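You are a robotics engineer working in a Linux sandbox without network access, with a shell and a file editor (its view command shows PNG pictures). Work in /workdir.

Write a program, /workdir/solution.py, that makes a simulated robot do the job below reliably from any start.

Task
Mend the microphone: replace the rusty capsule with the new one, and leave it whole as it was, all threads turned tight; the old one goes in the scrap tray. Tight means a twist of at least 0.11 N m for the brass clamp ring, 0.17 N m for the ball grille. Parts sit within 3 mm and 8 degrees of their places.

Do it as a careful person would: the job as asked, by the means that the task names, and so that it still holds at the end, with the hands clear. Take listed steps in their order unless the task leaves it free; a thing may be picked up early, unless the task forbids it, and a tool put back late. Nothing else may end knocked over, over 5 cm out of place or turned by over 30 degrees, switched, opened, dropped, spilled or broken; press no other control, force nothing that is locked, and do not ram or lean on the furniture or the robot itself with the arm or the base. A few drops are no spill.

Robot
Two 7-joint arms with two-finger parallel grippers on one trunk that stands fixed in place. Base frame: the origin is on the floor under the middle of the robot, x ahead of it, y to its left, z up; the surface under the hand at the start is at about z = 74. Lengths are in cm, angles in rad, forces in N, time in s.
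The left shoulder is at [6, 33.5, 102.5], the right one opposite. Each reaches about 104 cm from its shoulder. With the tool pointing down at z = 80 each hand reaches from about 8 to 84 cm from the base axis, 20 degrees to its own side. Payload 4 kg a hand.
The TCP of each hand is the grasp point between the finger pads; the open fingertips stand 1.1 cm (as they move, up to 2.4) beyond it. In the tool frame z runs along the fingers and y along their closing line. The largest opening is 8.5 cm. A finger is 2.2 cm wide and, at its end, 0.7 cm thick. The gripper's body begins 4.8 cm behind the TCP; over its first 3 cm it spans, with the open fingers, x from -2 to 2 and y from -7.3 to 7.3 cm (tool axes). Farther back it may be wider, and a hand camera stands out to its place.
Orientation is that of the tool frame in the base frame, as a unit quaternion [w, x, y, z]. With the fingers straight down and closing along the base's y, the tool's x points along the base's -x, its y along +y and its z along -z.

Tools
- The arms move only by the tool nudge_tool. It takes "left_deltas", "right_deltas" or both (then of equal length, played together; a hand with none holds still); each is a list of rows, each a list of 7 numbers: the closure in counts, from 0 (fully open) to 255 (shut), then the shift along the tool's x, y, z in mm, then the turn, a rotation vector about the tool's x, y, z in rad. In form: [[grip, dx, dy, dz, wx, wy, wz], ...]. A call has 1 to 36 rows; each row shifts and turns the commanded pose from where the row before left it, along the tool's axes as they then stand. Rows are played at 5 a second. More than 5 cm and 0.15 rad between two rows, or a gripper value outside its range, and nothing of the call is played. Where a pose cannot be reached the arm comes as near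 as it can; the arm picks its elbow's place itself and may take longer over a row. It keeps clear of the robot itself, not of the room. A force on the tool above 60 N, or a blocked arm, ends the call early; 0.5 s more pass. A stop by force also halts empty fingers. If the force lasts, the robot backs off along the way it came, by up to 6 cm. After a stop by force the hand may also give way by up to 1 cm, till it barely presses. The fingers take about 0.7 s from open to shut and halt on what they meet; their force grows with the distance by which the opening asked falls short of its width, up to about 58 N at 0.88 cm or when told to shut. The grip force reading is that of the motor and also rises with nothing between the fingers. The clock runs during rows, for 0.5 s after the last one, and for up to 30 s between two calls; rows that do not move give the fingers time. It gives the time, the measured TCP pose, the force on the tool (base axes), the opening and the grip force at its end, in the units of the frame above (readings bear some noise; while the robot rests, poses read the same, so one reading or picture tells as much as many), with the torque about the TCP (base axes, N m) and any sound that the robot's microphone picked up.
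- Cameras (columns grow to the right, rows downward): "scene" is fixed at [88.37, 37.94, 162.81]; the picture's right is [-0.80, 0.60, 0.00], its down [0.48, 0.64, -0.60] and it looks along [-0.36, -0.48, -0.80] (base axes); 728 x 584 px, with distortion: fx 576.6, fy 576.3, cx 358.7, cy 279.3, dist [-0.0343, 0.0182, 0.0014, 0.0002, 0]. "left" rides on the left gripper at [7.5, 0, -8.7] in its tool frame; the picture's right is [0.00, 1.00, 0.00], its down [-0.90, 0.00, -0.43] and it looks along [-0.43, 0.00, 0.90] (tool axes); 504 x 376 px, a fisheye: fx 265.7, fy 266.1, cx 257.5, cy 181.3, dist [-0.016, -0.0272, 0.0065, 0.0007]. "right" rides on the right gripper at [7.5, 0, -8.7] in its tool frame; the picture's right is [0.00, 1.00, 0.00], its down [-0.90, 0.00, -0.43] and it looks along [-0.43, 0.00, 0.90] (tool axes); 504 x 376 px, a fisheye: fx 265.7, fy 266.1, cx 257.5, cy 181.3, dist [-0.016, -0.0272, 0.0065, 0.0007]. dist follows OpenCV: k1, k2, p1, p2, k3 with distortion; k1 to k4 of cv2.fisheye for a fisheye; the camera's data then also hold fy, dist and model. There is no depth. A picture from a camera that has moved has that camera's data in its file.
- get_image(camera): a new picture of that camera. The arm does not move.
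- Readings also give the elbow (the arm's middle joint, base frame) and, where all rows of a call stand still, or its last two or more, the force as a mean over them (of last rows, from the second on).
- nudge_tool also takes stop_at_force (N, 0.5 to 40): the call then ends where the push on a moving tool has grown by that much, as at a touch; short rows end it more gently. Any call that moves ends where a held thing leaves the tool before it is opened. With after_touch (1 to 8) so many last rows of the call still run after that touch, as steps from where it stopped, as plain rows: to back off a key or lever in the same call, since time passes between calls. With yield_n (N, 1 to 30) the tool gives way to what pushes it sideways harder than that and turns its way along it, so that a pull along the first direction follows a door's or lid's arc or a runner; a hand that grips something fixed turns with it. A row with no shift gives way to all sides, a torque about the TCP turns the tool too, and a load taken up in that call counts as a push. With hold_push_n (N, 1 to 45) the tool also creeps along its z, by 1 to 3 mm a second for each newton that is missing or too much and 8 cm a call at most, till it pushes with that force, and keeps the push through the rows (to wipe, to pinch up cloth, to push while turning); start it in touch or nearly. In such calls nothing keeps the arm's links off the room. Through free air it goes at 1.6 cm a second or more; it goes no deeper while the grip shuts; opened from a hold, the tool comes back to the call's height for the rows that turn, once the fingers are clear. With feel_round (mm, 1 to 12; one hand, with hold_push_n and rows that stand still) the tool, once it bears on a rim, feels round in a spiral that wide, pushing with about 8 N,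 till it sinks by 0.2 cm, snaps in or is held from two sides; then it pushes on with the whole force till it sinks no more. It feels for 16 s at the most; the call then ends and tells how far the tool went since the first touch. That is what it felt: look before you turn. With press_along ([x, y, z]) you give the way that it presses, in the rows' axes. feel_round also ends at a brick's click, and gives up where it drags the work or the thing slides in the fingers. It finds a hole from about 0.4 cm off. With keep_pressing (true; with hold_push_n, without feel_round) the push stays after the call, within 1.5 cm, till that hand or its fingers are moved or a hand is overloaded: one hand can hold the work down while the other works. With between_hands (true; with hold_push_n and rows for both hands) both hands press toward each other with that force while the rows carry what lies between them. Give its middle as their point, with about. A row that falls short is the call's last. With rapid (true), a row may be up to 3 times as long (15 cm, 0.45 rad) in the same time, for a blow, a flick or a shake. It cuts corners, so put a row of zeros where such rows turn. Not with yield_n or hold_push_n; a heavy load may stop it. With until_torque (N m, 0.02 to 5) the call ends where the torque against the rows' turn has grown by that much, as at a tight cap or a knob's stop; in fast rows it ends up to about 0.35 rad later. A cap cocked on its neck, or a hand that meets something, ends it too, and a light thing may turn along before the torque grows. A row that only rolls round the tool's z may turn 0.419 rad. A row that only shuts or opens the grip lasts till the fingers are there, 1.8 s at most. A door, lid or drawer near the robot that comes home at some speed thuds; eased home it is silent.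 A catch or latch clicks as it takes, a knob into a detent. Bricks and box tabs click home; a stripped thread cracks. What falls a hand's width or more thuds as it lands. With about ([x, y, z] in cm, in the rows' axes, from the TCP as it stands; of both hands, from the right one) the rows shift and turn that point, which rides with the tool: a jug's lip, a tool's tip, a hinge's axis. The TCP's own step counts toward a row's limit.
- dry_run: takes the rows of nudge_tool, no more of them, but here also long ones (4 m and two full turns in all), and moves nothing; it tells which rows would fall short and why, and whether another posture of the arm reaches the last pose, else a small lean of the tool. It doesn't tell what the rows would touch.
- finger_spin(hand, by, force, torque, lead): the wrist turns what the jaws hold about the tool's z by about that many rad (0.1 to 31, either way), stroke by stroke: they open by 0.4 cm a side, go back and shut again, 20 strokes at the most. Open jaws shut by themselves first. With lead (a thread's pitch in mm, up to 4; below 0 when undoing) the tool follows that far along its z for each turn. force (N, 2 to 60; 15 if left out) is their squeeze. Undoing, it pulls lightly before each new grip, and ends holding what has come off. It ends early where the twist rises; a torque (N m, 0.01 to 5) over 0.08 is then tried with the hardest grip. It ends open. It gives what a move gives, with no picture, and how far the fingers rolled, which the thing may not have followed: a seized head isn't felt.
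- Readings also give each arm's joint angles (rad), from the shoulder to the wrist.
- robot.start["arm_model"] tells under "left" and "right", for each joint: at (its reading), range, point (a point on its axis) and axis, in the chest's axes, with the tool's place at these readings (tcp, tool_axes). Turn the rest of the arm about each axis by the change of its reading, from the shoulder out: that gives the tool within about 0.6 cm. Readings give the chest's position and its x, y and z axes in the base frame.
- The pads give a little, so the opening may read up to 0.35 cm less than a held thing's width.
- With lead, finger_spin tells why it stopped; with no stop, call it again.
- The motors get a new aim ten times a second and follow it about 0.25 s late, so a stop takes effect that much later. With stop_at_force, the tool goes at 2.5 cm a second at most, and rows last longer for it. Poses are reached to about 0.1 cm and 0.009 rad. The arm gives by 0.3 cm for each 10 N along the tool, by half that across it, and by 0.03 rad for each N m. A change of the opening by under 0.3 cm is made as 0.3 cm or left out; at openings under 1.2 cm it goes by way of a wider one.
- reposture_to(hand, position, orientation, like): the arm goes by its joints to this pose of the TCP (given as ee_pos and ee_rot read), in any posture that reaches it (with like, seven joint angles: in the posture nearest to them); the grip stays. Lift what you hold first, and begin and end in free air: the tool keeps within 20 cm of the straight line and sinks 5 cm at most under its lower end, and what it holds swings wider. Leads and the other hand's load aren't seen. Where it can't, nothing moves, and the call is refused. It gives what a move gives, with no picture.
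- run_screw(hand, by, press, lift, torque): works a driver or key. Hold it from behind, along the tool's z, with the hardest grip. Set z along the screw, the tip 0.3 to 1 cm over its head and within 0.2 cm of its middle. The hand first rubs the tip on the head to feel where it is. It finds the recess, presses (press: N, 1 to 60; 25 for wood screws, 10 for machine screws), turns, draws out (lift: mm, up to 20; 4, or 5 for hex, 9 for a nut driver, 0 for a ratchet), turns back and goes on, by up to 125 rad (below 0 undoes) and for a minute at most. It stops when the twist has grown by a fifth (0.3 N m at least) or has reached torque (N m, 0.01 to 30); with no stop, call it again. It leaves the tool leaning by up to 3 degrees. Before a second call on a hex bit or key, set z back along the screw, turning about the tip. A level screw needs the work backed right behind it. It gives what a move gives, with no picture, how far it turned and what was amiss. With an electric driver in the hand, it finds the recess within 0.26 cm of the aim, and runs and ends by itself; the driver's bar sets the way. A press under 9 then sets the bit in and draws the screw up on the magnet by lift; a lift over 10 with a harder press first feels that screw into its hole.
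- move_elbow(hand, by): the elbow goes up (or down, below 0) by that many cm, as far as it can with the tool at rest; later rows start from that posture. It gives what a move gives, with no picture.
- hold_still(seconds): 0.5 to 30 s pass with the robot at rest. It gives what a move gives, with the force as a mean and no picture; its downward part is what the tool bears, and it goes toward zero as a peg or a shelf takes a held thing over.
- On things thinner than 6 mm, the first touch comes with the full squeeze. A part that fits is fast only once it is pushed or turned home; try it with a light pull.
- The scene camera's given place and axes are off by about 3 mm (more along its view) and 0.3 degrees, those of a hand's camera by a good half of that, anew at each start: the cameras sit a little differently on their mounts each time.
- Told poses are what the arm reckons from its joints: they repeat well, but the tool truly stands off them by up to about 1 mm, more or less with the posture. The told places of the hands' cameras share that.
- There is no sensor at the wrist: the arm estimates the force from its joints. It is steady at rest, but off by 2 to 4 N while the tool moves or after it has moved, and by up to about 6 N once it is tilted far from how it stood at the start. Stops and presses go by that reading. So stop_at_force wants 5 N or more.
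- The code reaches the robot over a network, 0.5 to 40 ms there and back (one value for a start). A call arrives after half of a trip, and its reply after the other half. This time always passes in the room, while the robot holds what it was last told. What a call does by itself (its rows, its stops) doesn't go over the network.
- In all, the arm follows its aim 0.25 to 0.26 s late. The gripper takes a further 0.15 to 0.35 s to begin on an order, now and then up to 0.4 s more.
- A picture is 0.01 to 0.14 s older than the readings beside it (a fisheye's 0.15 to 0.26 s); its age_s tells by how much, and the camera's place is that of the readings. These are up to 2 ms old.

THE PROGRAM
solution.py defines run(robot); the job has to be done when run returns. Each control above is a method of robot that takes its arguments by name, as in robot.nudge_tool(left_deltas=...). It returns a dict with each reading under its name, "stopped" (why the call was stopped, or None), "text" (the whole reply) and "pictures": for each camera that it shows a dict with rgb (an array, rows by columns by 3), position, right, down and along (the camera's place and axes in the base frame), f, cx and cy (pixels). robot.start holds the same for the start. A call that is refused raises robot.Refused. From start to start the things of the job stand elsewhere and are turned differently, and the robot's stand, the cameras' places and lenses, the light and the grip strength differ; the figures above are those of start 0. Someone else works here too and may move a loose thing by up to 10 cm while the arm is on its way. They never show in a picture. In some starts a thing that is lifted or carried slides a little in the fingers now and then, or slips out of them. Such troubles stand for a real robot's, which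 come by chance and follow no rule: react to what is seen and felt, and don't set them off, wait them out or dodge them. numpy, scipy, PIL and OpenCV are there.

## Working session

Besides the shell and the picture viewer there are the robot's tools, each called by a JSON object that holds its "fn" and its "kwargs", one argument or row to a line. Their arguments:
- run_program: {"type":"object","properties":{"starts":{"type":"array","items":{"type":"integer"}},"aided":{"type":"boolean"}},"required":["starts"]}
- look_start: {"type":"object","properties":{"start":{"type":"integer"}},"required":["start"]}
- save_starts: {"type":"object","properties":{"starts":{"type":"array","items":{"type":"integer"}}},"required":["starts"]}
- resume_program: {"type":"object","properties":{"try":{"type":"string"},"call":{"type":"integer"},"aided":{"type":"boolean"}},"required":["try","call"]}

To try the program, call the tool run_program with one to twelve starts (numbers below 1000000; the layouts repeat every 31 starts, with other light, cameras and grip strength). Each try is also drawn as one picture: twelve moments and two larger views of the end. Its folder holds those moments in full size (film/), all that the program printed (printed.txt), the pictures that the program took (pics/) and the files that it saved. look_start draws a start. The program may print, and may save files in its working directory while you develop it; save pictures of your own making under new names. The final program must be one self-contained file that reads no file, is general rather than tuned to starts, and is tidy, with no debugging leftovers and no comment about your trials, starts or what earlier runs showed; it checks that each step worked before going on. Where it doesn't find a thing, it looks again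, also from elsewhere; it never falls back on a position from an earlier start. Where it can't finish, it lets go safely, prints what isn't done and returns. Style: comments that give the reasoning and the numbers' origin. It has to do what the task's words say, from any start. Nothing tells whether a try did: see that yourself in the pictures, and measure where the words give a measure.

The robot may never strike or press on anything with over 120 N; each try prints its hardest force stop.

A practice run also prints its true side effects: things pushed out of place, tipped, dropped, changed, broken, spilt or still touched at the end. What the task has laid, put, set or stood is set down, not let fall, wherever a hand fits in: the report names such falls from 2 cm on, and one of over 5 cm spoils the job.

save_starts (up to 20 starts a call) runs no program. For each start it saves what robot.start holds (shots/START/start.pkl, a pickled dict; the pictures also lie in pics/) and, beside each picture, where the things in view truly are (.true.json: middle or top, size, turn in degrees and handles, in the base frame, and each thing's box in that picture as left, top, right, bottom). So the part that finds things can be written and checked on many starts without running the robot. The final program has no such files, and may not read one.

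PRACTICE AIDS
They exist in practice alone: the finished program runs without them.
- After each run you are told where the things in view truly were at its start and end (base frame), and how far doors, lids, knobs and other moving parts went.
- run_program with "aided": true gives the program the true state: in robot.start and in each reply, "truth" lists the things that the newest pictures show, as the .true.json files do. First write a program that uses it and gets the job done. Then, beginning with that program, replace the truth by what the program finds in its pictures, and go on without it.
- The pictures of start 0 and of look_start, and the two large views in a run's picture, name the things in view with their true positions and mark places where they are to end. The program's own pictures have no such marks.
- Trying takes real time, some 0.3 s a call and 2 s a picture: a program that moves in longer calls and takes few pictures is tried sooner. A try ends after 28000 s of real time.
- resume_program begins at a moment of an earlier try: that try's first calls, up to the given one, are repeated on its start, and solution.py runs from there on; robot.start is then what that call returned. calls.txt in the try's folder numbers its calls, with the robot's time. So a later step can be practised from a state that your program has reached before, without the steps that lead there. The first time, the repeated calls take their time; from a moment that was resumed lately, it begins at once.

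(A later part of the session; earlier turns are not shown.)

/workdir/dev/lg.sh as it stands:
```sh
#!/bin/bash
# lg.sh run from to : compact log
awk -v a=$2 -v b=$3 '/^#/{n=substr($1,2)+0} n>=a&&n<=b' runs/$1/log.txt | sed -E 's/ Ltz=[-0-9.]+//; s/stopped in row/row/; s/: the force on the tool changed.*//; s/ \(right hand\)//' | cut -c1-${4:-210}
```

```bash
cd /workdir && dev/lg.sh 022_start0 0 200 230; cat dev/ov.py dev/mont.py dev/t2.py
```

```text
start N[55.9,-19.2,76.7]y54t0 G[59.0,-4.0,89.7]y90t0 L[33.9,-12.4,87.3]y89t0 H[59.0,-4.0,82.0]y90t0 T[57.3,21.6,75.2]y82t0
     find black [58.9  -4.05 74.  ] q=0.88
     find wood [ 55.77 -19.39  74.  ] q=0.88
     find red [57.29 21.8  74.  ] q=0.61
     find black [58.56 -4.24 74.  ] q=0.67
     find wood [ 55.34 -19.46  74.  ] q=0.79
     find red none
     find black [58.85 -4.09 74.  ] q=0.74
     find wood [ 55.77 -19.24  74.  ] q=0.92
     find red [57.07 21.56 74.  ] q=0.91
#1 t=5.2 (14) survey L p=[44.97,42.02,115.09] j7=1.77 f=[-0.6,-0.4,0.6] tz=0.12 w=8.52 ff=0.1
#2 t=7.9 (10) survey/travel R p=[58.79,-4.06,100.05] j7=2.55 f=[-1.1,0.5,0.6] tz=0.05 w=8.52 ff=0.2 Lz=115.04 Lfz=1.0
#3 t=9.0 (4) calibrate/travel R p=[58.88,-4.11,94.48] j7=2.55 f=[-0.8,0.2,0.6] tz=-0.01 w=8.52 ff=0.1 Lz=115.05 Lfz=1.2
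#4 PIC right calibrate/sight/look S[59.0,-4.0,76.8]y90t0 B[55.9,-19.2,74.9]y54t0
     find black [58.88 -3.93 74.  ] q=0.73
     fit sight [58.85 -4.09 86.8 ] -> [58.94 -3.88 86.8 ] q=0.46
#5 t=12.7 (11) calibrate R p=[58.85,-3.83,94.49] j7=-0.30 f=[0.6,2.2,-1.2] tz=-0.03 w=8.52 ff=0.1 Lz=115.05 Lfz=0.8
#6 PIC right calibrate/sight/look 
     find black [58.86 -3.67 74.  ] q=0.72
     fit sight [58.85 -4.09 86.8 ] -> [58.85 -3.74 86.8 ] q=0.48
#7 t=17.0 (13) hold_handle L p=[58.84,1.09,83.33] j7=2.65 f=[0.0,-0.7,2.5] tz=0.03 w=8.52 ff=0.1
#8 PIC right hold_handle/sight/look 
     find black [58.98 -3.74 74.  ] q=0.68
     fit sight [58.9  -3.81 86.8 ] -> [58.94 -3.83 86.8 ] q=0.45
#9 t=19.8 (8) hold_handle L p=[58.86,-3.92,83.28] j7=2.67 f=[1.0,-0.4,1.9] tz=-0.04 w=3.84 ff=0.1
#10 t=21.1 (7) hold_handle L p=[58.89,-3.91,83.3] j7=2.67 f=[1.1,-0.3,2.0] tz=-0.09 w=3.17 ff=57.2
#11 PIC right hold_handle/sight/look G[58.8,-4.0,89.7]y90t1 H[58.9,-4.0,82.0]y90t1
     find black [59.   -3.72 74.  ] q=0.55
     fit sight [58.9  -3.81 86.8 ] -> [58.77 -3.95 86.8 ] q=0.47
#12 t=22.0 (6) hold_handle L p=[58.9,-3.88,83.29] j7=2.67 f=[0.0,-1.5,1.7] tz=-0.12 w=3.17 ff=57.4
#13 PIC right hold_handle/sight/look 
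     find black [59.   -3.72 74.  ] q=0.55
     fit sight [58.77 -3.95 86.8 ] -> [58.73 -3.92 86.8 ] q=0.46
#14 t=22.9 (5) hold_handle L p=[58.94,-3.83,83.28] j7=2.66 f=[-3.0,-1.8,1.7] tz=-0.02 w=3.17 ff=57.5
#15 PIC right hold_handle/sight/look G[58.9,-4.0,89.7]y90t1 H[59.0,-4.0,82.0]y90t1
     find black [59.   -3.72 74.  ] q=0.55
     fit sight [58.73 -3.92 86.8 ] -> [58.83 -3.89 86.8 ] q=0.46
#16 t=23.8 (5) hold_handle L p=[58.95,-3.82,83.28] j7=2.66 f=[-3.2,-1.8,1.8] tz=-0.03 w=3.17 ff=57.3
#17 t=24.5 (4) unscrew:grille/press_handle L p=[58.97,-3.81,83.28] j7=2.65 f=[-3.8,-0.7,7.7] tz=-0.04 w=3.17 ff=57.4
#18 t=27.9 (21) unscrew:grille/straddle:grille/travel R p=[58.78,-3.83,95.44] j7=-2.65 f=[-0.9,0.9,0.2] tz=0.04 w=7.25 ff=0.0 Lz=83.27 Lfz=7.7
#19 t=29.2 (10) unscrew:grille/straddle:grille R p=[58.83,-3.86,90.1] j7=-2.61 f=[1.2,1.3,0.5] tz=0.1 w=7.25 ff=0.0 Lz=83.27 Lfz=7.6
#20 t=31.0 (12) unscrew:grille R p=[58.87,-3.94,90.16] j7=-2.61 f=[1.4,0.7,1.1] tz=0.05 w=5.21 ff=33.8 Lz=83.27 Lfz=7.7
#21 t=36.7 (45) unscrew:grille R p=[58.86,-3.94,90.25] j7=2.30 f=[1.0,2.5,-2.7] tz=-0.05 w=5.16 ff=32.4 Lz=83.27 Lfz=7.6
#22 t=43.0 (39) unscrew:grille R p=[58.79,-3.9,90.05] j7=-2.33 f=[0.6,0.8,1.4] tz=0.08 w=6.4 ff=0.1 Lz=83.27 Lfz=7.9
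#23 t=44.1 (8) unscrew:grille R p=[58.86,-3.97,90.12] j7=-2.32 f=[2.3,-0.8,2.6] tz=0.09 w=5.24 ff=33.7 Lz=83.27 Lfz=8.0
#24 t=49.8 (42) unscrew:grille R p=[58.85,-3.94,90.23] j7=2.33 f=[0.4,0.9,-4.9] tz=0.0 w=5.24 ff=33.4 Lz=83.27 Lfz=8.2
#25 t=56.0 (35) unscrew:grille R p=[58.77,-3.89,90.09] j7=-2.33 f=[0.2,0.8,0.2] tz=0.09 w=6.4 ff=0.1 Lz=83.26 Lfz=8.1
#26 t=57.3 (9) unscrew:grille R p=[58.86,-3.96,90.12] j7=-2.33 f=[1.6,-1.8,0.3] tz=0.08 w=5.24 ff=36.7 Lz=83.27 Lfz=7.9
#27 t=63.0 (41) unscrew:grille R p=[58.88,-3.9,90.62] j7=2.32 f=[1.4,1.4,-2.1] tz=-0.06 w=5.24 ff=36.5 Lz=83.26 Lfz=6.3
#28 t=64.7 (10) unscrew:grille/lift_off:grille R p=[58.8,-3.92,95.76] j7=2.33 f=[-0.3,-0.1,-1.5] tz=-0.06 w=5.24 ff=36.6 Lz=83.26 Lfz=6.2
#29 t=69.4 (27) park:grille/travel R p=[54.93,-19.93,95.71] j7=-0.03 f=[-0.8,2.4,0.5] tz=0.14 w=5.24 ff=35.9 Lz=83.26 Lfz=6.3
#30 PIC right park:grille/look F[59.0,-4.0,90.4]y90t0 R[59.0,-4.0,88.3]y90t0 G[54.9,-20.0,95.4]y110t0 H[59.0,-4.0,82.0]y90t0
#31 t=71.4 (15) park:grille R p=[65.19,-16.49,78.45] j7=-0.01 f=[-1.0,1.8,0.5] tz=0.11 w=5.24 ff=36.3 Lz=83.26 Lfz=6.8
#32 PIC right park:grille/look G[65.2,-16.5,78.2]y110t0
#33 t=73.4 (15) park:grille R p=[65.11,-16.49,77.13] j7=-0.01 f=[-1.2,2.0,1.0] tz=0.01 w=5.24 ff=36.3 Lz=83.26 Lfz=1.2 STOP row 7
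#34 t=74.7 (8) park:grille R p=[65.11,-16.49,77.13] j7=-0.02 f=[-1.0,2.8,0.6] tz=0.03 w=6.79 ff=0.1 Lz=83.26 Lfz=0.9
#35 t=77.2 (16) take_off:filter/straddle:filter/travel R p=[58.89,-3.85,95.46] j7=-0.33 f=[0.5,0.0,1.9] tz=0.07 w=5.21 ff=0.1 Lz=83.26 Lfz=0.8
#36 t=78.3 (7) take_off:filter/straddle:filter R p=[58.91,-3.81,91.74] j7=-0.31 f=[0.3,0.2,0.0] tz=0.02 w=5.21 ff=0.0 Lz=83.26 Lfz=0.8
#37 t=79.6 (9) take_off:filter R p=[58.91,-3.84,91.75] j7=-0.31 f=[0.0,-0.9,-0.3] tz=-0.03 w=3.17 ff=29.4 Lz=83.27 Lfz=1.4
#38 t=81.7 (16) take_off:filter/lift_off:filter R p=[58.83,-3.96,95.15] j7=-0.32 f=[0.7,2.3,1.9] tz=0.13 w=3.17 ff=29.2 Lz=83.24 Lfz=1.4
#39 t=84.0 (18) park:filter/travel R p=[54.82,-19.79,95.35] j7=-0.04 f=[2.3,0.7,-0.4] tz=0.0 w=3.17 ff=28.8 Lz=83.23 Lfz=1.1
#40 PIC right park:filter/look F[54.9,-19.8,94.0]y90t0 G[65.1,-16.5,76.9]y110t0 O[59.0,-3.9,89.3]y90t0
#41 t=85.8 (13) park:filter R p=[63.74,-22.74,77.93] j7=0.09 f=[0.6,-0.4,1.0] tz=0.19 w=3.17 ff=29.0 Lz=83.23 Lfz=0.8
#42 PIC right park:filter/look F[63.8,-22.8,76.5]y90t0
#43 t=87.7 (14) park:filter R p=[63.9,-22.68,76.8] j7=0.10 f=[1.0,0.1,1.4] tz=0.17 w=3.17 ff=29.2 Lz=83.23 Lfz=1.6 STOP row 7
#44 t=89.0 (11) park:filter R p=[63.77,-22.7,76.83] j7=0.10 f=[0.1,-0.5,1.0] tz=0.03 w=4.84 ff=0.3 Lz=83.23 Lfz=2.1
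#45 t=89.8 (5) unscrew:ring/press_handle L p=[59.04,-3.84,83.23] j7=2.66 f=[-0.4,-0.8,8.3] tz=-0.05 w=3.17 ff=58.0
#46 t=96.6 (35) unscrew:ring/straddle:ring/travel R p=[58.7,-3.91,95.37] j7=-3.02 f=[-0.2,0.6,0.6] tz=0.08 w=5.24 ff=0.0 Lz=83.23 Lfz=7.6
#47 t=97.9 (8) unscrew:ring/straddle:ring R p=[58.77,-3.87,90.07] j7=-2.99 f=[0.1,0.5,-0.4] tz=0.24 w=5.24 ff=0.1 Lz=83.23 Lfz=8.2
#48 t=99.7 (11) unscrew:ring R p=[58.74,-3.96,90.11] j7=-2.99 f=[2.8,-0.4,-0.3] tz=0.12 w=3.17 ff=33.8 Lz=83.23 Lfz=7.5
#49 t=105.8 (48) unscrew:ring R p=[58.71,-3.94,90.23] j7=2.27 f=[3.1,1.0,-2.9] tz=-0.07 w=3.17 ff=33.8 Lz=83.23 Lfz=8.5
#50 t=111.9 (35) unscrew:ring R p=[58.77,-3.88,90.16] j7=-2.32 f=[0.2,1.6,0.5] tz=-0.02 w=4.37 ff=0.1 Lz=83.23 Lfz=8.4
#51 t=113.1 (7) unscrew:ring R p=[58.84,-3.99,90.2] j7=-2.31 f=[2.1,0.8,0.3] tz=0.01 w=3.17 ff=34.0 Lz=83.23 Lfz=7.7
#52 t=118.8 (40) unscrew:ring R p=[58.82,-3.98,90.3] j7=2.31 f=[2.4,0.0,-4.5] tz=0.12 w=3.17 ff=33.8 Lz=83.25 Lfz=8.3
#53 t=124.7 (28) unscrew:ring R p=[58.77,-3.88,90.16] j7=-2.31 f=[0.9,-0.4,0.8] tz=0.06 w=4.37 ff=0.1 Lz=83.25 Lfz=7.7
#54 t=125.8 (6) unscrew:ring R p=[58.89,-4.03,90.2] j7=-2.31 f=[3.3,-2.7,-1.4] tz=-0.03 w=3.12 ff=33.5 Lz=83.25 Lfz=7.7
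#55 t=131.5 (35) unscrew:ring R p=[58.8,-3.95,90.69] j7=2.31 f=[0.7,-0.2,-0.3] tz=0.05 w=3.12 ff=33.6 Lz=83.25 Lfz=7.3
#56 t=133.0 (8) unscrew:ring/lift_off:ring R p=[58.78,-3.91,95.06] j7=2.32 f=[-0.5,0.1,-0.1] tz=0.03 w=3.12 ff=33.4 Lz=83.25 Lfz=7.5
#57 t=138.0 (25) park:ring/travel R p=[54.88,-19.88,95.04] j7=-0.05 f=[0.6,1.6,0.8] tz=-0.01 w=3.12 ff=33.0 Lz=83.25 Lfz=8.4
#58 PIC right park:ring/look F[63.8,-22.8,75.4]y90t0 R[54.8,-19.9,93.3]y128t0 G[65.2,-16.1,76.9]y110t0 O[59.0,-4.0,89.3]y90t0
#59 t=139.8 (7) park:ring R p=[58.96,-28.27,77.71] j7=0.21 f=[-0.3,1.1,1.1] tz=0.23 w=3.12 ff=33.4 Lz=83.25 Lfz=7.5
#60 PIC right park:ring/look R[58.9,-28.3,76.0]y127t0
#61 t=141.9 (12) park:ring R p=[58.95,-28.24,76.41] j7=0.21 f=[1.5,-0.7,-0.5] tz=0.13 w=3.12 ff=32.7 Lz=83.25 Lfz=2.5 STOP row 8
#62 t=143.0 (6) park:ring R p=[58.96,-28.24,76.41] j7=0.22 f=[1.8,-0.7,-0.5] tz=0.14 w=4.84 ff=0.1 Lz=83.25 Lfz=2.7
#63 t=146.1 (10) pull_capsule/straddle:capsule/travel R p=[58.69,-3.76,95.35] j7=-0.34 f=[0.1,-0.5,0.4] tz=0.16 w=3.92 ff=0.2 Lz=83.25 Lfz=2.2
#64 t=147.2 (5) pull_capsule/straddle:capsule R p=[58.76,-3.85,91.27] j7=-0.31 f=[0.0,-1.0,1.9] tz=0.07 w=3.92 ff=0.1 Lz=83.25 Lfz=2.4
#65 t=148.5 (5) pull_capsule R p=[58.77,-3.9,91.29] j7=-0.31 f=[0.9,-2.9,1.0] tz=0.06 w=1.96 ff=57.6 Lz=83.25 Lfz=2.3
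#66 t=149.4 (5) pull_capsule R p=[58.75,-3.92,91.31] j7=-0.31 f=[2.1,-2.3,-3.8] tz=0.05 w=1.96 ff=57.4 L p=[59.04,-3.86,83.25] j7=2.66 f=[0.1,0.1,7.0] tz=-0.19 w=3.17 ff=57.8
#67 t=150.3 (4) pull_capsule R p=[58.75,-3.94,91.31] j7=-0.31 f=[1.3,-1.1,-9.3] tz=0.08 w=1.96 ff=58.3 L p=[59.04,-3.87,83.25] j7=2.66 f=[0.0,0.0,9.7] tz=-0.23 w=3.17 ff=57.4
#68 t=151.3 (5) pull_capsule R p=[58.74,-3.73,92.17] j7=-0.31 f=[0.7,-0.4,0.2] tz=0.12 w=1.96 ff=57.5 L p=[59.04,-3.94,83.19] j7=2.66 f=[-1.0,2.3,12.1] tz=-0.03 w=3.17 ff=57.2 {heard: pop}
#69 t=152.1 (4) pull_capsule/press_handle L p=[59.02,-3.94,83.2] j7=2.66 f=[1.5,0.3,-0.1] tz=-0.07 w=3.17 ff=57.6
#70 t=153.6 (6) pull_capsule/lift_off:capsule R p=[58.72,-3.87,96.39] j7=-0.33 f=[-0.5,1.2,-1.3] tz=0.04 w=1.96 ff=57.9 Lz=83.25 Lfz=0.0
#71 t=155.1 (6) release_handle L p=[59.04,-3.96,83.24] j7=2.66 f=[1.9,-0.6,1.8] tz=-0.25 w=8.52 ff=0.1
#72 t=160.4 (19) release_handle L p=[45.15,41.97,114.94] j7=1.76 f=[0.6,-0.7,0.5] tz=0.06 w=8.52 ff=0.1
#73 t=163.7 (13) scrap R p=[57.0,21.62,92.1] j7=-0.68 f=[1.9,0.4,0.3] tz=0.1 w=1.96 ff=57.6 Lz=114.98 Lfz=1.0
#74 PIC right scrap/look O[57.6,21.9,90.2]y90t14
     find red [57.42 21.78 74.  ] q=0.53
#75 t=165.3 (5) scrap R p=[56.93,21.37,79.54] j7=-0.67 f=[0.7,1.6,-1.1] tz=0.02 w=1.96 ff=58.2 Lz=115.01 Lfz=0.2
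#76 PIC right scrap/look O[57.5,21.6,77.6]y90t11
#77 t=167.3 (6) scrap R p=[56.94,21.32,78.16] j7=-0.66 f=[0.8,1.0,0.0] tz=0.13 w=1.96 ff=57.4 Lz=115.0 Lfz=0.2 STOP row 7
#78 t=170.3 (8) scrap R p=[57.02,21.57,91.82] j7=-0.70 f=[-0.7,-0.3,0.6] tz=0.09 w=3.6 ff=0.1 Lz=115.0 Lfz=0.2
#79 PIC right scrap/look O[57.7,21.8,76.2]y90t0 T[57.4,21.7,75.2]y82t0
#80 t=173.4 (7) scrap R p=[58.76,-3.86,97.9] j7=-0.35 f=[-1.5,-0.5,0.8] tz=0.01 w=3.6 ff=0.1 Lz=115.0 Lfz=0.5
#81 t=178.1 (9) calibrate/travel R p=[58.78,-3.94,91.57] j7=2.51 f=[-0.2,2.4,-1.0] tz=0.08 w=8.52 ff=0.1 Lz=115.0 Lfz=1.5
#82 PIC right calibrate/sight/look R[58.9,-28.3,74.7]y127t0
     find black [58.77 -3.96 74.  ] q=0.79
     fit sight [58.83 -3.89 86.2 ] -> [58.91 -3.91 86.2 ] q=0.66
#83 t=182.0 (9) calibrate R p=[58.86,-4.0,91.47] j7=-0.29 f=[0.3,0.9,2.0] tz=0.01 w=8.52 ff=0.0 Lz=115.0 Lfz=1.6
#84 PIC right calibrate/sight/look 
     find black [58.95 -3.75 74.  ] q=0.75
     fit sight [58.83 -3.89 86.2 ] -> [58.92 -3.81 86.2 ] q=0.71
#85 t=186.5 (10) hold_handle L p=[59.26,1.17,83.34] j7=2.63 f=[1.5,0.2,1.2] tz=-0.12 w=8.52 ff=0.0
#86 PIC right hold_handle/sight/look 
     find black [58.99 -3.82 74.  ] q=0.78
     fit sight [58.91 -3.86 86.2 ] -> [58.94 -3.88 86.2 ] q=0.72
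#87 t=190.2 (10) hold_handle L p=[59.17,-3.69,83.38] j7=2.65 f=[1.4,-0.7,3.5] tz=-0.15 w=3.76 ff=0.0
#88 t=191.3 (4) hold_handle L p=[59.16,-3.68,83.42] j7=2.65 f=[-0.1,-0.7,4.3] tz=-0.01 w=3.19 ff=57.4
#89 PIC right hold_handle/sight/look H[59.1,-4.0,82.0]y90t1
     find black [58.99 -3.78 74.  ] q=0.64
     fit sight [58.91 -3.86 86.2 ] -> [59.11 -3.89 86.2 ] q=0.69
#90 t=192.3 (4) hold_handle L p=[59.16,-3.68,83.42] j7=2.65 f=[0.4,-1.0,3.7] tz=-0.01 w=3.19 ff=57.8
#91 PIC right hold_handle/sight/look 
     find black [58.99 -3.79 74.  ] q=0.63
     fit sight [59.11 -3.89 86.2 ] -> [59.11 -3.9  86.2 ] q=0.70
#92 t=193.2 (3) hold_handle L p=[59.12,-3.67,83.42] j7=2.66 f=[2.9,-1.4,3.2] tz=-0.12 w=3.19 ff=57.7
#93 PIC right hold_handle/sight/look 
     find black [58.99 -3.79 74.  ] q=0.60
     fit sight [59.11 -3.9  86.2 ] -> [59.05 -3.89 86.2 ] q=0.71
#94 t=196.0 (11) fetch:capsule/travel R p=[55.67,-19.26,87.98] j7=-0.00 f=[-0.3,2.4,0.6] tz=0.04 w=8.52 ff=0.2 Lz=83.4 Lfz=3.2
#95 PIC right fetch:capsule/look 
     find wood [ 55.75 -18.99  74.  ] q=0.79
#96 t=197.3 (5) fetch:capsule R p=[55.72,-19.02,82.23] j7=0.02 f=[-2.7,0.7,1.0] tz=0.06 w=8.52 ff=0.1 Lz=83.4 Lfz=3.2
#97 PIC right fetch:capsule/look 
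     fit fetch [ 55.75 -18.99  74.9 ] -> [ 55.95 -18.97  74.9 ] q=0.43
#98 t=199.5 (7) fetch:capsule R p=[55.92,-19.01,78.78] j7=0.04 f=[0.8,0.4,1.5] tz=0.14 w=4.0 ff=0.0 Lz=83.4 Lfz=3.2
#99 t=200.6 (5) fetch:capsule R p=[55.92,-19.01,78.8] j7=0.04 f=[0.6,0.4,1.8] tz=0.15 w=1.96 ff=18.6 Lz=83.4 Lfz=3.2
#100 t=203.4 (15) fetch:capsule R p=[55.9,-18.92,78.77] j7=-1.25 f=[1.4,1.1,-0.9] tz=0.1 w=3.12 ff=0.0 Lz=83.4 Lfz=3.1
#101 t=204.7 (7) fetch:capsule R p=[55.92,-18.95,78.77] j7=-1.25 f=[1.0,1.1,-0.2] tz=0.15 w=1.92 ff=57.4 Lz=83.4 Lfz=3.1
#102 PIC right fetch:capsule/look N[56.0,-19.1,76.7]y52t0 H[59.0,-4.0,82.0]y90t1 B[56.0,-19.1,74.9]y53t0
#103 t=205.7 (5) fetch:capsule R p=[55.97,-18.99,81.77] j7=-1.28 f=[0.3,-0.8,-0.9] tz=0.1 w=1.92 ff=57.6 Lz=83.4 Lfz=3.1
#104 t=209.8 (20) insert_capsule/lower_on:capsule/travel R p=[59.1,-3.88,96.43] j7=-0.29 f=[-1.6,0.8,0.6] tz=0.04 w=1.92 ff=57.5 Lz=83.41 Lfz=3.2
#105 PIC right insert_capsule/lower_on:capsule/look N[59.2,-3.9,94.4]y142t0
#106 t=210.9 (6) insert_capsule/lower_on:capsule R p=[59.01,-3.83,92.64] j7=-0.28 f=[0.3,0.2,1.0] tz=-0.11 w=1.92 ff=57.5 Lz=83.41 Lfz=3.2
#107 PIC left insert_capsule/lower_on:capsule N[59.1,-3.9,90.6]y142t0
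#108 t=213.0 (11) insert_capsule/lower_on:capsule R p=[59.04,-3.95,91.52] j7=-0.27 f=[0.8,1.2,-0.3] tz=0.07 w=1.92 ff=57.6 Lz=83.4 Lfz=2.8 STOP row 7
#109 PIC left insert_capsule/lower_on:capsule N[59.1,-4.0,89.4]y142t0
#110 t=213.9 (5) insert_capsule R p=[59.02,-3.92,91.51] j7=-0.27 f=[1.0,0.5,1.8] tz=0.06 w=1.92 ff=57.8 Lz=83.4 Lfz=2.7
#111 t=214.8 (4) insert_capsule R p=[59.06,-3.92,91.51] j7=-0.27 f=[-0.9,0.2,6.2] tz=0.08 w=1.92 ff=57.7 Lz=83.41 Lfz=2.7
#112 t=215.7 (4) insert_capsule R p=[59.06,-3.9,91.5] j7=-0.27 f=[-1.5,-0.8,8.4] tz=0.04 w=1.92 ff=57.6 Lz=83.41 Lfz=2.7
#113 t=216.7 (5) insert_capsule R p=[59.09,-3.92,91.49] j7=-0.27 f=[-2.8,0.4,11.9] tz=0.05 w=1.92 ff=57.9 Lz=83.41 Lfz=3.0
#114 t=217.6 (5) insert_capsule R p=[59.04,-3.9,91.38] j7=-0.27 f=[-3.9,-1.6,16.9] tz=0.06 w=1.92 ff=57.8 Lz=83.42 Lfz=2.3 {heard: snap}
#115 t=218.9 (7) insert_capsule R p=[59.0,-3.85,91.49] j7=-0.28 f=[0.1,1.5,-1.2] tz=0.06 w=3.96 ff=0.0 Lz=83.41 Lfz=1.6
#116 t=221.7 (14) fetch:ring/travel R p=[59.05,-28.29,88.13] j7=0.21 f=[0.5,0.7,1.7] tz=0.01 w=8.52 ff=0.0 Lz=83.42 Lfz=1.7
#117 PIC right fetch:ring/look N[59.1,-4.0,89.3]y142t1
     find brass [ 59.04 -28.13  74.  ] q=1.00
#118 t=223.0 (6) fetch:ring R p=[59.1,-28.14,80.16] j7=0.25 f=[0.3,0.8,0.4] tz=0.1 w=8.52 ff=0.1 Lz=83.42 Lfz=1.7
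#119 PIC right fetch:ring/look 
     fit fetch [ 59.04 -28.13  74.  ] -> [ 58.97 -28.17  74.  ] q=0.98
#120 t=225.4 (11) fetch:ring R p=[58.99,-28.14,76.63] j7=0.27 f=[1.5,0.2,2.3] tz=0.07 w=5.24 ff=0.0 Lz=83.42 Lfz=1.5
#121 t=226.5 (6) fetch:ring R p=[58.99,-28.14,76.63] j7=0.27 f=[1.7,0.4,2.0] tz=0.07 w=3.12 ff=18.3 Lz=83.42 Lfz=1.5
#122 t=229.3 (14) fetch:ring R p=[59.0,-28.14,76.62] j7=-1.04 f=[0.7,-0.5,-0.5] tz=0.14 w=4.37 ff=0.0 Lz=83.42 Lfz=1.3
#123 t=230.4 (6) fetch:ring R p=[59.0,-28.13,76.63] j7=-1.03 f=[1.1,-0.9,-1.4] tz=0.17 w=3.12 ff=33.5 Lz=83.42 Lfz=1.4
#124 PIC right fetch:ring/look R[59.0,-28.2,74.7]y126t0
#125 t=232.1 (10) fetch:ring R p=[58.94,-28.19,79.63] j7=-1.06 f=[0.8,-0.5,-0.5] tz=0.1 w=3.12 ff=33.5 Lz=83.42 Lfz=1.4
#126 t=240.0 (50) screw_on:ring/lower_on:ring/travel R p=[59.02,-5.97,95.12] j7=2.21 f=[1.6,0.1,1.4] tz=-0.07 w=3.12 ff=33.8 Lz=83.42 Lfz=1.2
#127 t=241.8 (11) screw_on:ring/lower_on:ring/travel R p=[59.04,-3.78,95.25] j7=2.56 f=[0.0,0.5,-1.0] tz=0.08 w=3.12 ff=33.9 Lz=83.42 Lfz=1.5
#128 PIC right screw_on:ring/lower_on:ring/look R[59.1,-3.8,93.3]y35t0
#129 t=242.6 (4) screw_on:ring/lower_on:ring R p=[59.03,-3.88,94.07] j7=2.56 f=[-0.6,0.7,0.5] tz=0.07 w=3.12 ff=33.7 Lz=83.42 Lfz=1.3
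#130 PIC left screw_on:ring/lower_on:ring R[59.1,-3.9,92.1]y35t0
#131 t=246.4 (20) screw_on:ring/lower_on:ring R p=[59.06,-3.86,90.43] j7=2.56 f=[1.2,0.2,1.3] tz=0.1 w=3.08 ff=32.1 Lz=83.42 Lfz=0.5 STOP row 16
#132 PIC left screw_on:ring/lower_on:ring N[59.1,-3.9,89.3]y142t1 R[59.1,-3.9,88.5]y33t1 H[59.1,-4.0,82.0]y90t1
#133 t=248.4 (15) screw_on:ring R p=[59.06,-3.89,90.42] j7=1.83 f=[0.2,-0.1,2.2] tz=0.16 w=3.08 ff=31.9 Lz=83.42 Lfz=1.4 STOP row 6: the torque grew by the amount asked; the commanded pose is now the measured one
#134 t=249.5 (6) screw_on:ring R p=[59.06,-3.88,90.41] j7=1.74 f=[0.0,0.5,1.2] tz=0.04 w=3.08 ff=31.8 Lz=83.42 Lfz=1.4
#135 t=250.8 (6) screw_on:ring R p=[59.06,-3.88,90.41] j7=1.74 f=[-0.4,0.5,1.2] tz=0.02 w=4.39 ff=0.1 Lz=83.42 Lfz=1.4
#136 t=252.5 (7) screw_on:ring R p=[59.08,-3.94,90.4] j7=2.74 f=[0.7,0.1,0.3] tz=0.09 w=4.39 ff=0.0 Lz=83.42 Lfz=1.4
#137 t=253.8 (7) screw_on:ring R p=[59.08,-3.92,90.44] j7=2.73 f=[0.1,0.9,0.2] tz=0.11 w=3.04 ff=29.0 Lz=83.42 Lfz=1.5
#138 t=259.7 (38) screw_on:ring R p=[59.08,-3.94,90.34] j7=-2.29 f=[0.3,1.0,0.1] tz=0.01 w=3.04 ff=28.8 Lz=83.42 Lfz=0.8
#139 t=260.8 (4) screw_on:ring R p=[59.09,-3.94,90.33] j7=-2.29 f=[0.5,1.0,0.2] tz=-0.02 w=4.39 ff=0.1 Lz=83.42 Lfz=0.8
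#140 t=266.1 (20) screw_on:ring R p=[59.11,-3.91,90.61] j7=2.35 f=[-1.7,-0.4,0.4] tz=0.14 w=4.39 ff=0.1 Lz=83.42 Lfz=0.8
#141 t=267.2 (5) screw_on:ring R p=[59.09,-3.89,90.62] j7=2.34 f=[-1.9,-0.5,0.2] tz=0.15 w=3.12 ff=31.1 Lz=83.42 Lfz=1.0
#142 t=272.7 (43) screw_on:ring R p=[59.06,-3.9,90.46] j7=-2.34 f=[-1.2,0.9,2.2] tz=0.11 w=3.08 ff=28.9 Lz=83.42 Lfz=2.4
#143 t=273.9 (7) screw_on:ring R p=[59.07,-3.94,90.34] j7=-2.34 f=[-0.9,1.6,1.9] tz=0.02 w=4.39 ff=0.1 Lz=83.42 Lfz=2.2
#144 t=279.2 (26) screw_on:ring R p=[59.09,-3.94,90.62] j7=2.34 f=[0.3,1.9,-0.5] tz=0.13 w=4.39 ff=0.0 Lz=83.42 Lfz=1.8
#145 t=280.5 (8) screw_on:ring R p=[59.06,-3.89,90.63] j7=2.34 f=[-0.8,1.3,1.1] tz=0.12 w=3.08 ff=30.1 Lz=83.42 Lfz=1.9
#146 t=282.6 (15) screw_on:ring R p=[59.06,-3.93,90.53] j7=1.45 f=[-0.6,2.0,1.3] tz=0.0 w=3.17 ff=32.2 Lz=83.42 Lfz=0.8 STOP row 7: the torque grew by the amount asked; the commanded pose is now the measured one
#147 t=283.7 (8) screw_on:ring R p=[59.05,-3.95,90.53] j7=1.36 f=[-0.6,1.0,2.1] tz=0.21 w=3.12 ff=31.3 Lz=83.42 Lfz=0.6
#148 t=284.9 (6) screw_on:ring R p=[59.05,-3.96,90.53] j7=1.36 f=[-1.1,1.5,1.8] tz=0.18 w=4.32 ff=0.0 Lz=83.42 Lfz=0.9
#149 t=286.8 (10) screw_on:ring R p=[59.11,-3.81,90.27] j7=2.70 f=[-0.2,0.3,0.8] tz=0.07 w=4.32 ff=0.1 Lz=83.42 Lfz=0.8
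#150 t=287.9 (6) screw_on:ring R p=[59.12,-3.85,90.28] j7=2.69 f=[-0.8,0.8,-0.8] tz=0.1 w=3.08 ff=27.9 Lz=83.42 Lfz=1.3
#151 t=288.9 (8) screw_on:ring R p=[59.12,-3.83,90.25] j7=2.58 f=[-0.8,1.6,0.2] tz=0.0 w=3.08 ff=28.8 Lz=83.42 Lfz=0.7 STOP row 3: the torque grew by the amount asked; the commanded pose is now the measured one
#152 t=290.1 (9) screw_on:ring R p=[59.12,-3.84,90.24] j7=2.50 f=[0.7,1.4,1.5] tz=0.46 w=3.12 ff=30.2 Lz=83.4 Lfz=0.5
#153 t=291.2 (6) screw_on:ring R p=[59.12,-3.84,90.24] j7=2.48 f=[-1.3,1.1,1.3] tz=0.02 w=4.44 ff=0.0 Lz=83.4 Lfz=1.1
#154 t=297.1 (26) fetch:filter/travel R p=[63.84,-22.77,87.97] j7=0.08 f=[-0.5,1.2,2.5] tz=-0.07 w=8.52 ff=0.1 Lz=83.4 Lfz=0.9
#155 PIC right fetch:filter/look N[59.1,-3.9,89.3]y141t1 R[59.1,-3.9,88.3]y33t1 H[59.0,-3.9,82.0]y89t1
     find black [ 64.   -22.56  74.  ] q=1.00
#156 t=298.4 (6) fetch:filter R p=[64.09,-22.58,80.37] j7=0.11 f=[-1.2,1.9,0.8] tz=0.11 w=8.52 ff=0.0 Lz=83.4 Lfz=1.0
#157 PIC right fetch:filter/look G[65.2,-16.1,76.9]y111t0
     fit fetch [ 64.   -22.56  74.  ] -> [ 63.96 -22.61  74.  ] q=1.00
#158 t=300.7 (11) fetch:filter R p=[63.97,-22.59,76.96] j7=0.12 f=[-0.7,1.9,4.8] tz=0.06 w=5.24 ff=0.4 Lz=83.4 Lfz=0.4
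#159 t=302.1 (7) fetch:filter R p=[63.99,-22.56,76.83] j7=0.12 f=[-0.2,0.8,2.8] tz=0.1 w=2.83 ff=2.5 Lz=83.4 Lfz=0.5
end scene F[63.8,-22.6,75.4]y91t0 G[65.2,-16.0,76.9]y112t0
end right 
end left 
import pickle,sys
exec(open('src/a_head.py').read()+open('src/b_view.py').read())
def V(f): return View(pickle.load(open(f,'rb'))['pic'])
def over(v,shape,fit,s=5,pad=12,size=None):
    P=[v.contour(p@fit.turn.T+fit.place,60)[1] for p in shape]
    A=np.vstack(P); c=(A.min(0)+A.max(0))/2; h=size or int((A.max(0)-A.min(0)).max()/2+pad)
    s=480/(2*h)
    M=np.array([[s,0,240-s*c[0]],[0,s,240-s*c[1]]])
    im=cv2.warpAffine(v.picture['rgb'][:,:,::-1].copy(),M,(480,480),flags=cv2.INTER_CUBIC)
    for p in A: cv2.circle(im,tuple(np.round(M@[*p,1]).astype(int).tolist()),1,(255,0,255),-1)
    cv2.putText(im,f'{fit.quality:.2f}',(5,20),0,.6,(0,255,255),2)
    return im
def save(ims,cols=4):
    while len(ims)%cols: ims.append(np.zeros_like(ims[0]))
    cv2.imwrite('v/a.png',np.vstack([np.hstack(ims[i:i+cols]) for i in range(0,len(ims),cols)]))
import sys,pickle,cv2,numpy as np,glob,os
def load(f):
    if f.endswith('.pkl'):
        return pickle.load(open(f,'rb'))['pic']['rgb'][:,:,::-1].copy()
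    return cv2.imread(f)
def mont(fs,out='v/a.png',cols=2,scale=2,crop=None):
    ims=[]
    for f in fs:
        im=load(f)
        if crop: im=im[crop[1]:crop[3],crop[0]:crop[2]]
        im=cv2.resize(im,None,fx=scale,fy=scale,interpolation=cv2.INTER_CUBIC if scale>1 else cv2.INTER_AREA)
        cv2.putText(im,os.path.basename(f)[:-4],(5,15),0,.5,(0,255,255),1)
        ims.append(im)
    H=max(i.shape[0] for i in ims);W=max(i.shape[1] for i in ims)
    ims=[cv2.copyMakeBorder(i,0,H-i.shape[0],0,W-i.shape[1],0) for i in ims]
    while len(ims)%cols: ims.append(np.zeros_like(ims[0]))
    cv2.imwrite(out,np.vstack([np.hstack(ims[i:i+cols]) for i in range(0,len(ims),cols)]))
if __name__=='__main__':
    import argparse
    a=argparse.ArgumentParser();a.add_argument('fs',nargs='+');a.add_argument('-c',type=int,default=2);a.add_argument('-s',type=float,default=2);a.add_argument('-r');a.add_argument('-o',default='v/a.png')
    a=a.parse_args()
    mont(a.fs,a.o,a.c,a.s,list(map(int,a.r.split(','))) if a.r else None)
import pickle,json,time,sys,glob
exec(open('src/a_head.py').read()+open('src/b_view.py').read())
N={'ball grille':'G','black pop filter':'F','brass clamp ring':'R','rusty capsule':'O','new capsule':'N','service stand':'S','capsule block':'B','scrap tray':'T','microphone handle':'H'}
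for f in sys.argv[1:]:
    d=pickle.load(open(f,'rb'))
    if d['pic']['position'][2]<92 and abs(d['pic']['along'][2])<.6: continue
    T={N[t['name']]:np.array(t['centre']) for t in d['truth'] if 'centre' in t and t['name'] in N}
    v=View(d['pic']); line=f[-12:-4]+' '+d['where'][-22:].rjust(22)
    for k,x in (('S',v.find_stand()),('B',v.find_block()),('T',v.find_tray()),('G',v.find_part(GRILLE)),('F',v.find_part(FILTER)),('R',v.find_part(RING))):
        on=k in T and T[k][2]<78
        if x is None: line+=f' {k}:'+('miss    ' if on else '-       ')
        else:
            e=length(x.place[:2]-T[k][:2]) if on else 99
            line+=f' {k}:{e:4.1f}q{100*x.quality:2.0f} ' if e<2 else f' {k}:FALSE{100*x.quality:2.0f}{np.round(x.place[:2])}'
    # head
    for k,sh,z in (('G',GRILLE.shape,GRILLE.seat),('F',FILTER.shape,FILTER.seat),('O',CAPSULE,OLD.seat),('N',CAPSULE,OLD.seat),('H',NECK,NECK_Z)):
        if k in T and T[k][2]>80 and length(T[k][:2]-T.get('H',T[k])[:2])<1:
            if length(d['now']['right_ee_pos'][:2]-T[k][:2])<2:
                fs=[v.fit(sh,at(T[k][:2]+o,z),reach=1.0) for o in ([.5,.5],[-.6,.2],[0,-.7])]
                line+=f' head {k} '+' '.join(f'{np.round(x.place[:2]-T[k][:2],2)}q{100*x.quality:2.0f}' for x in fs)
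            break
    print(line)
```

```bash
cd /workdir && python3 dev/mont.py runs/022_start0/p155.pkl runs/022_start0/p157.pkl runs/022_start0/end_right.pkl runs/022_start2/p068.pkl runs/022_start9/p074.pkl runs/022_start0/p074.pkl -c 3 -s 1.1; ls runs/022_start0 runs/022_start0/film; dev/lg.sh 022_start21 66 130 230
```

```text
runs/022_start0:
calls.txt
end_left.pkl
end_right.pkl
end_scene.pkl
film
film.png
joints.pk
log.txt
p004.pkl
p006.pkl
p008.pkl
p011.pkl
p013.pkl
p015.pkl
p030.pkl
p032.pkl
p040.pkl
p042.pkl
p058.pkl
p060.pkl
p074.pkl
p076.pkl
p079.pkl
p082.pkl
p084.pkl
p086.pkl
p089.pkl
p091.pkl
p093.pkl
p095.pkl
p097.pkl
p102.pkl
p105.pkl
p107.pkl
p109.pkl
p117.pkl
p119.pkl
p124.pkl
p128.pkl
p130.pkl
p132.pkl
p155.pkl
p157.pkl
pics
printed.txt
solution.py

runs/022_start0/film:
00_0s.png
01_20s.png
02_43s.png
03_69s.png
04_88s.png
05_112s.png
06_133s.png
07_160s.png
08_192s.png
09_240s.png
10_283s.png
11_302s.png
#66 t=164.5 (7) pull_capsule/press_handle L p=[64.09,6.0,83.19] j7=2.48 f=[-1.3,3.0,-6.1] tz=0.04 w=3.16 ff=39.8
#67 t=166.8 (11) pull_capsule/lift_off:capsule R p=[64.2,6.08,96.37] j7=-0.60 f=[0.2,0.4,-0.1] tz=-0.07 w=1.96 ff=39.5 Lz=83.36 Lfz=-3.9
#68 t=169.4 (9) release_handle L p=[64.11,5.97,83.29] j7=2.48 f=[-0.2,1.0,-3.3] tz=0.05 w=8.52 ff=0.1
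#69 t=173.8 (17) release_handle L p=[44.96,42.0,115.15] j7=1.77 f=[0.7,1.3,1.1] tz=0.07 w=8.52 ff=0.1
#70 t=176.1 (8) scrap R p=[64.47,29.96,91.98] j7=-0.84 f=[2.1,-1.3,-0.5] tz=0.25 w=1.96 ff=40.1 Lz=115.11 Lfz=0.0
#71 PIC right scrap/look O[65.0,30.8,90.3]y96t34
     find red [64.9  28.93 74.  ] q=0.45
#72 t=177.9 (5) scrap R p=[63.67,27.53,78.9] j7=-0.82 f=[2.2,-0.8,0.4] tz=0.22 w=1.96 ff=39.7 Lz=115.1 Lfz=0.0
#73 PIC right scrap/look O[64.1,28.3,77.1]y95t29
#74 t=179.8 (7) scrap R p=[63.67,27.53,77.97] j7=-0.82 f=[2.5,-0.3,0.8] tz=0.34 w=1.96 ff=39.8 Lz=115.1 Lfz=0.0 STOP row 7
#75 t=182.8 (9) scrap R p=[64.25,29.9,91.79] j7=-0.84 f=[1.2,-1.1,-1.0] tz=0.14 w=3.6 ff=0.1 Lz=115.1 Lfz=0.1
#76 PIC right scrap/look O[61.7,28.0,75.5]y126t95
#77 t=185.8 (8) scrap R p=[64.02,6.18,97.93] j7=-0.59 f=[0.8,0.1,0.7] tz=0.17 w=3.6 ff=0.0 Lz=115.1 Lfz=0.1
#78 t=189.9 (10) calibrate/travel R p=[64.1,6.16,91.65] j7=2.50 f=[-0.1,0.2,-0.3] tz=0.07 w=8.52 ff=0.0 Lz=115.1 Lfz=-0.2
#79 PIC right calibrate/sight/look R[61.6,-19.8,74.7]y148t0
     find black [63.95  6.08 74.  ] q=0.71
     fit sight [64.17  6.08 86.2 ] -> [64.38  6.15 86.2 ] q=0.46
#80 t=194.6 (12) calibrate R p=[64.32,6.2,91.57] j7=-0.56 f=[0.0,-0.5,0.7] tz=0.07 w=8.52 ff=0.1 Lz=115.1 Lfz=1.6
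#81 PIC right calibrate/sight/look 
     find black [64.56  5.95 74.  ] q=0.82
     fit sight [64.17  6.08 86.2 ] -> [64.25  5.91 86.2 ] q=0.69
#82 t=198.7 (12) hold_handle L p=[64.11,11.0,83.23] j7=2.44 f=[-1.3,1.9,-1.2] tz=0.21 w=8.52 ff=0.0
#83 PIC right hold_handle/sight/look 
     find black [64.61  6.06 74.  ] q=0.82
     fit sight [64.31  6.03 86.2 ] -> [64.24  6.03 86.2 ] q=0.70
#84 t=201.3 (8) hold_handle L p=[64.04,5.99,83.3] j7=2.46 f=[-1.5,2.3,-2.4] tz=0.12 w=3.76 ff=0.0
#85 t=202.6 (5) hold_handle L p=[64.04,6.0,83.32] j7=2.46 f=[-1.4,2.5,-2.2] tz=0.12 w=3.16 ff=39.9
#86 PIC right hold_handle/sight/look 
     find black [64.62  6.02 74.  ] q=0.58
     fit sight [64.31  6.03 86.2 ] -> [64.25  6.03 86.2 ] q=0.61
#87 t=205.3 (11) fetch:capsule/travel R p=[62.24,-10.9,88.04] j7=-0.29 f=[1.8,-0.5,-0.2] tz=0.11 w=8.52 ff=0.1 Lz=83.32 Lfz=-2.5
#88 PIC right fetch:capsule/look 
     find wood [ 62.82 -10.68  74.  ] q=0.87
#89 t=206.7 (6) fetch:capsule R p=[62.79,-10.66,82.38] j7=-0.29 f=[1.2,-1.3,0.4] tz=0.18 w=8.52 ff=0.2 Lz=83.32 Lfz=-2.8
#90 PIC right fetch:capsule/look 
     fit fetch [ 62.82 -10.68  74.9 ] -> [ 62.57 -10.61  74.9 ] q=0.45
#91 t=209.2 (10) fetch:capsule R p=[62.56,-10.61,78.87] j7=-0.28 f=[1.8,-0.5,0.4] tz=0.19 w=3.96 ff=0.1 Lz=83.32 Lfz=-2.7
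#92 t=210.8 (7) fetch:capsule R p=[62.56,-10.61,78.87] j7=-0.28 f=[1.7,-0.4,0.5] tz=0.19 w=1.92 ff=19.2 Lz=83.32 Lfz=-2.7
#93 t=213.5 (11) fetch:capsule R p=[62.56,-10.63,78.82] j7=-1.63 f=[1.4,0.3,-0.6] tz=0.28 w=3.2 ff=0.0 Lz=83.32 Lfz=-2.6
#94 t=214.7 (7) fetch:capsule R p=[62.56,-10.63,78.82] j7=-1.63 f=[1.4,0.5,-0.4] tz=0.27 w=1.88 ff=39.9 Lz=83.32 Lfz=-2.6
#95 PIC right fetch:capsule/look N[62.5,-10.6,76.7]y74t0 B[62.4,-10.6,74.9]y70t0
#96 t=215.7 (5) fetch:capsule R p=[62.57,-10.6,81.79] j7=-1.65 f=[0.5,-0.1,-0.4] tz=0.12 w=1.88 ff=39.4 Lz=83.32 Lfz=-2.6
#97 t=219.8 (23) insert_capsule/lower_on:capsule/travel R p=[64.21,6.02,96.51] j7=-0.54 f=[1.5,-1.2,0.7] tz=-0.03 w=1.88 ff=40.0 Lz=83.32 Lfz=-3.3
#98 PIC right insert_capsule/lower_on:capsule/look N[64.3,6.1,94.4]y163t3
#99 t=220.9 (7) insert_capsule/lower_on:capsule R p=[64.27,6.02,92.75] j7=-0.55 f=[2.8,-0.3,0.6] tz=0.14 w=1.88 ff=39.5 Lz=83.32 Lfz=-3.3
#100 PIC left insert_capsule/lower_on:capsule N[64.3,6.0,90.7]y163t1
#101 t=222.4 (9) insert_capsule/lower_on:capsule R p=[64.16,5.95,92.14] j7=-0.55 f=[0.8,-0.1,0.2] tz=0.11 w=1.88 ff=40.2 Lz=83.31 Lfz=-3.5 STOP row 5
#102 PIC left insert_capsule/lower_on:capsule N[64.1,6.0,90.0]y164t0
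end scene 
end right 
end left 
```

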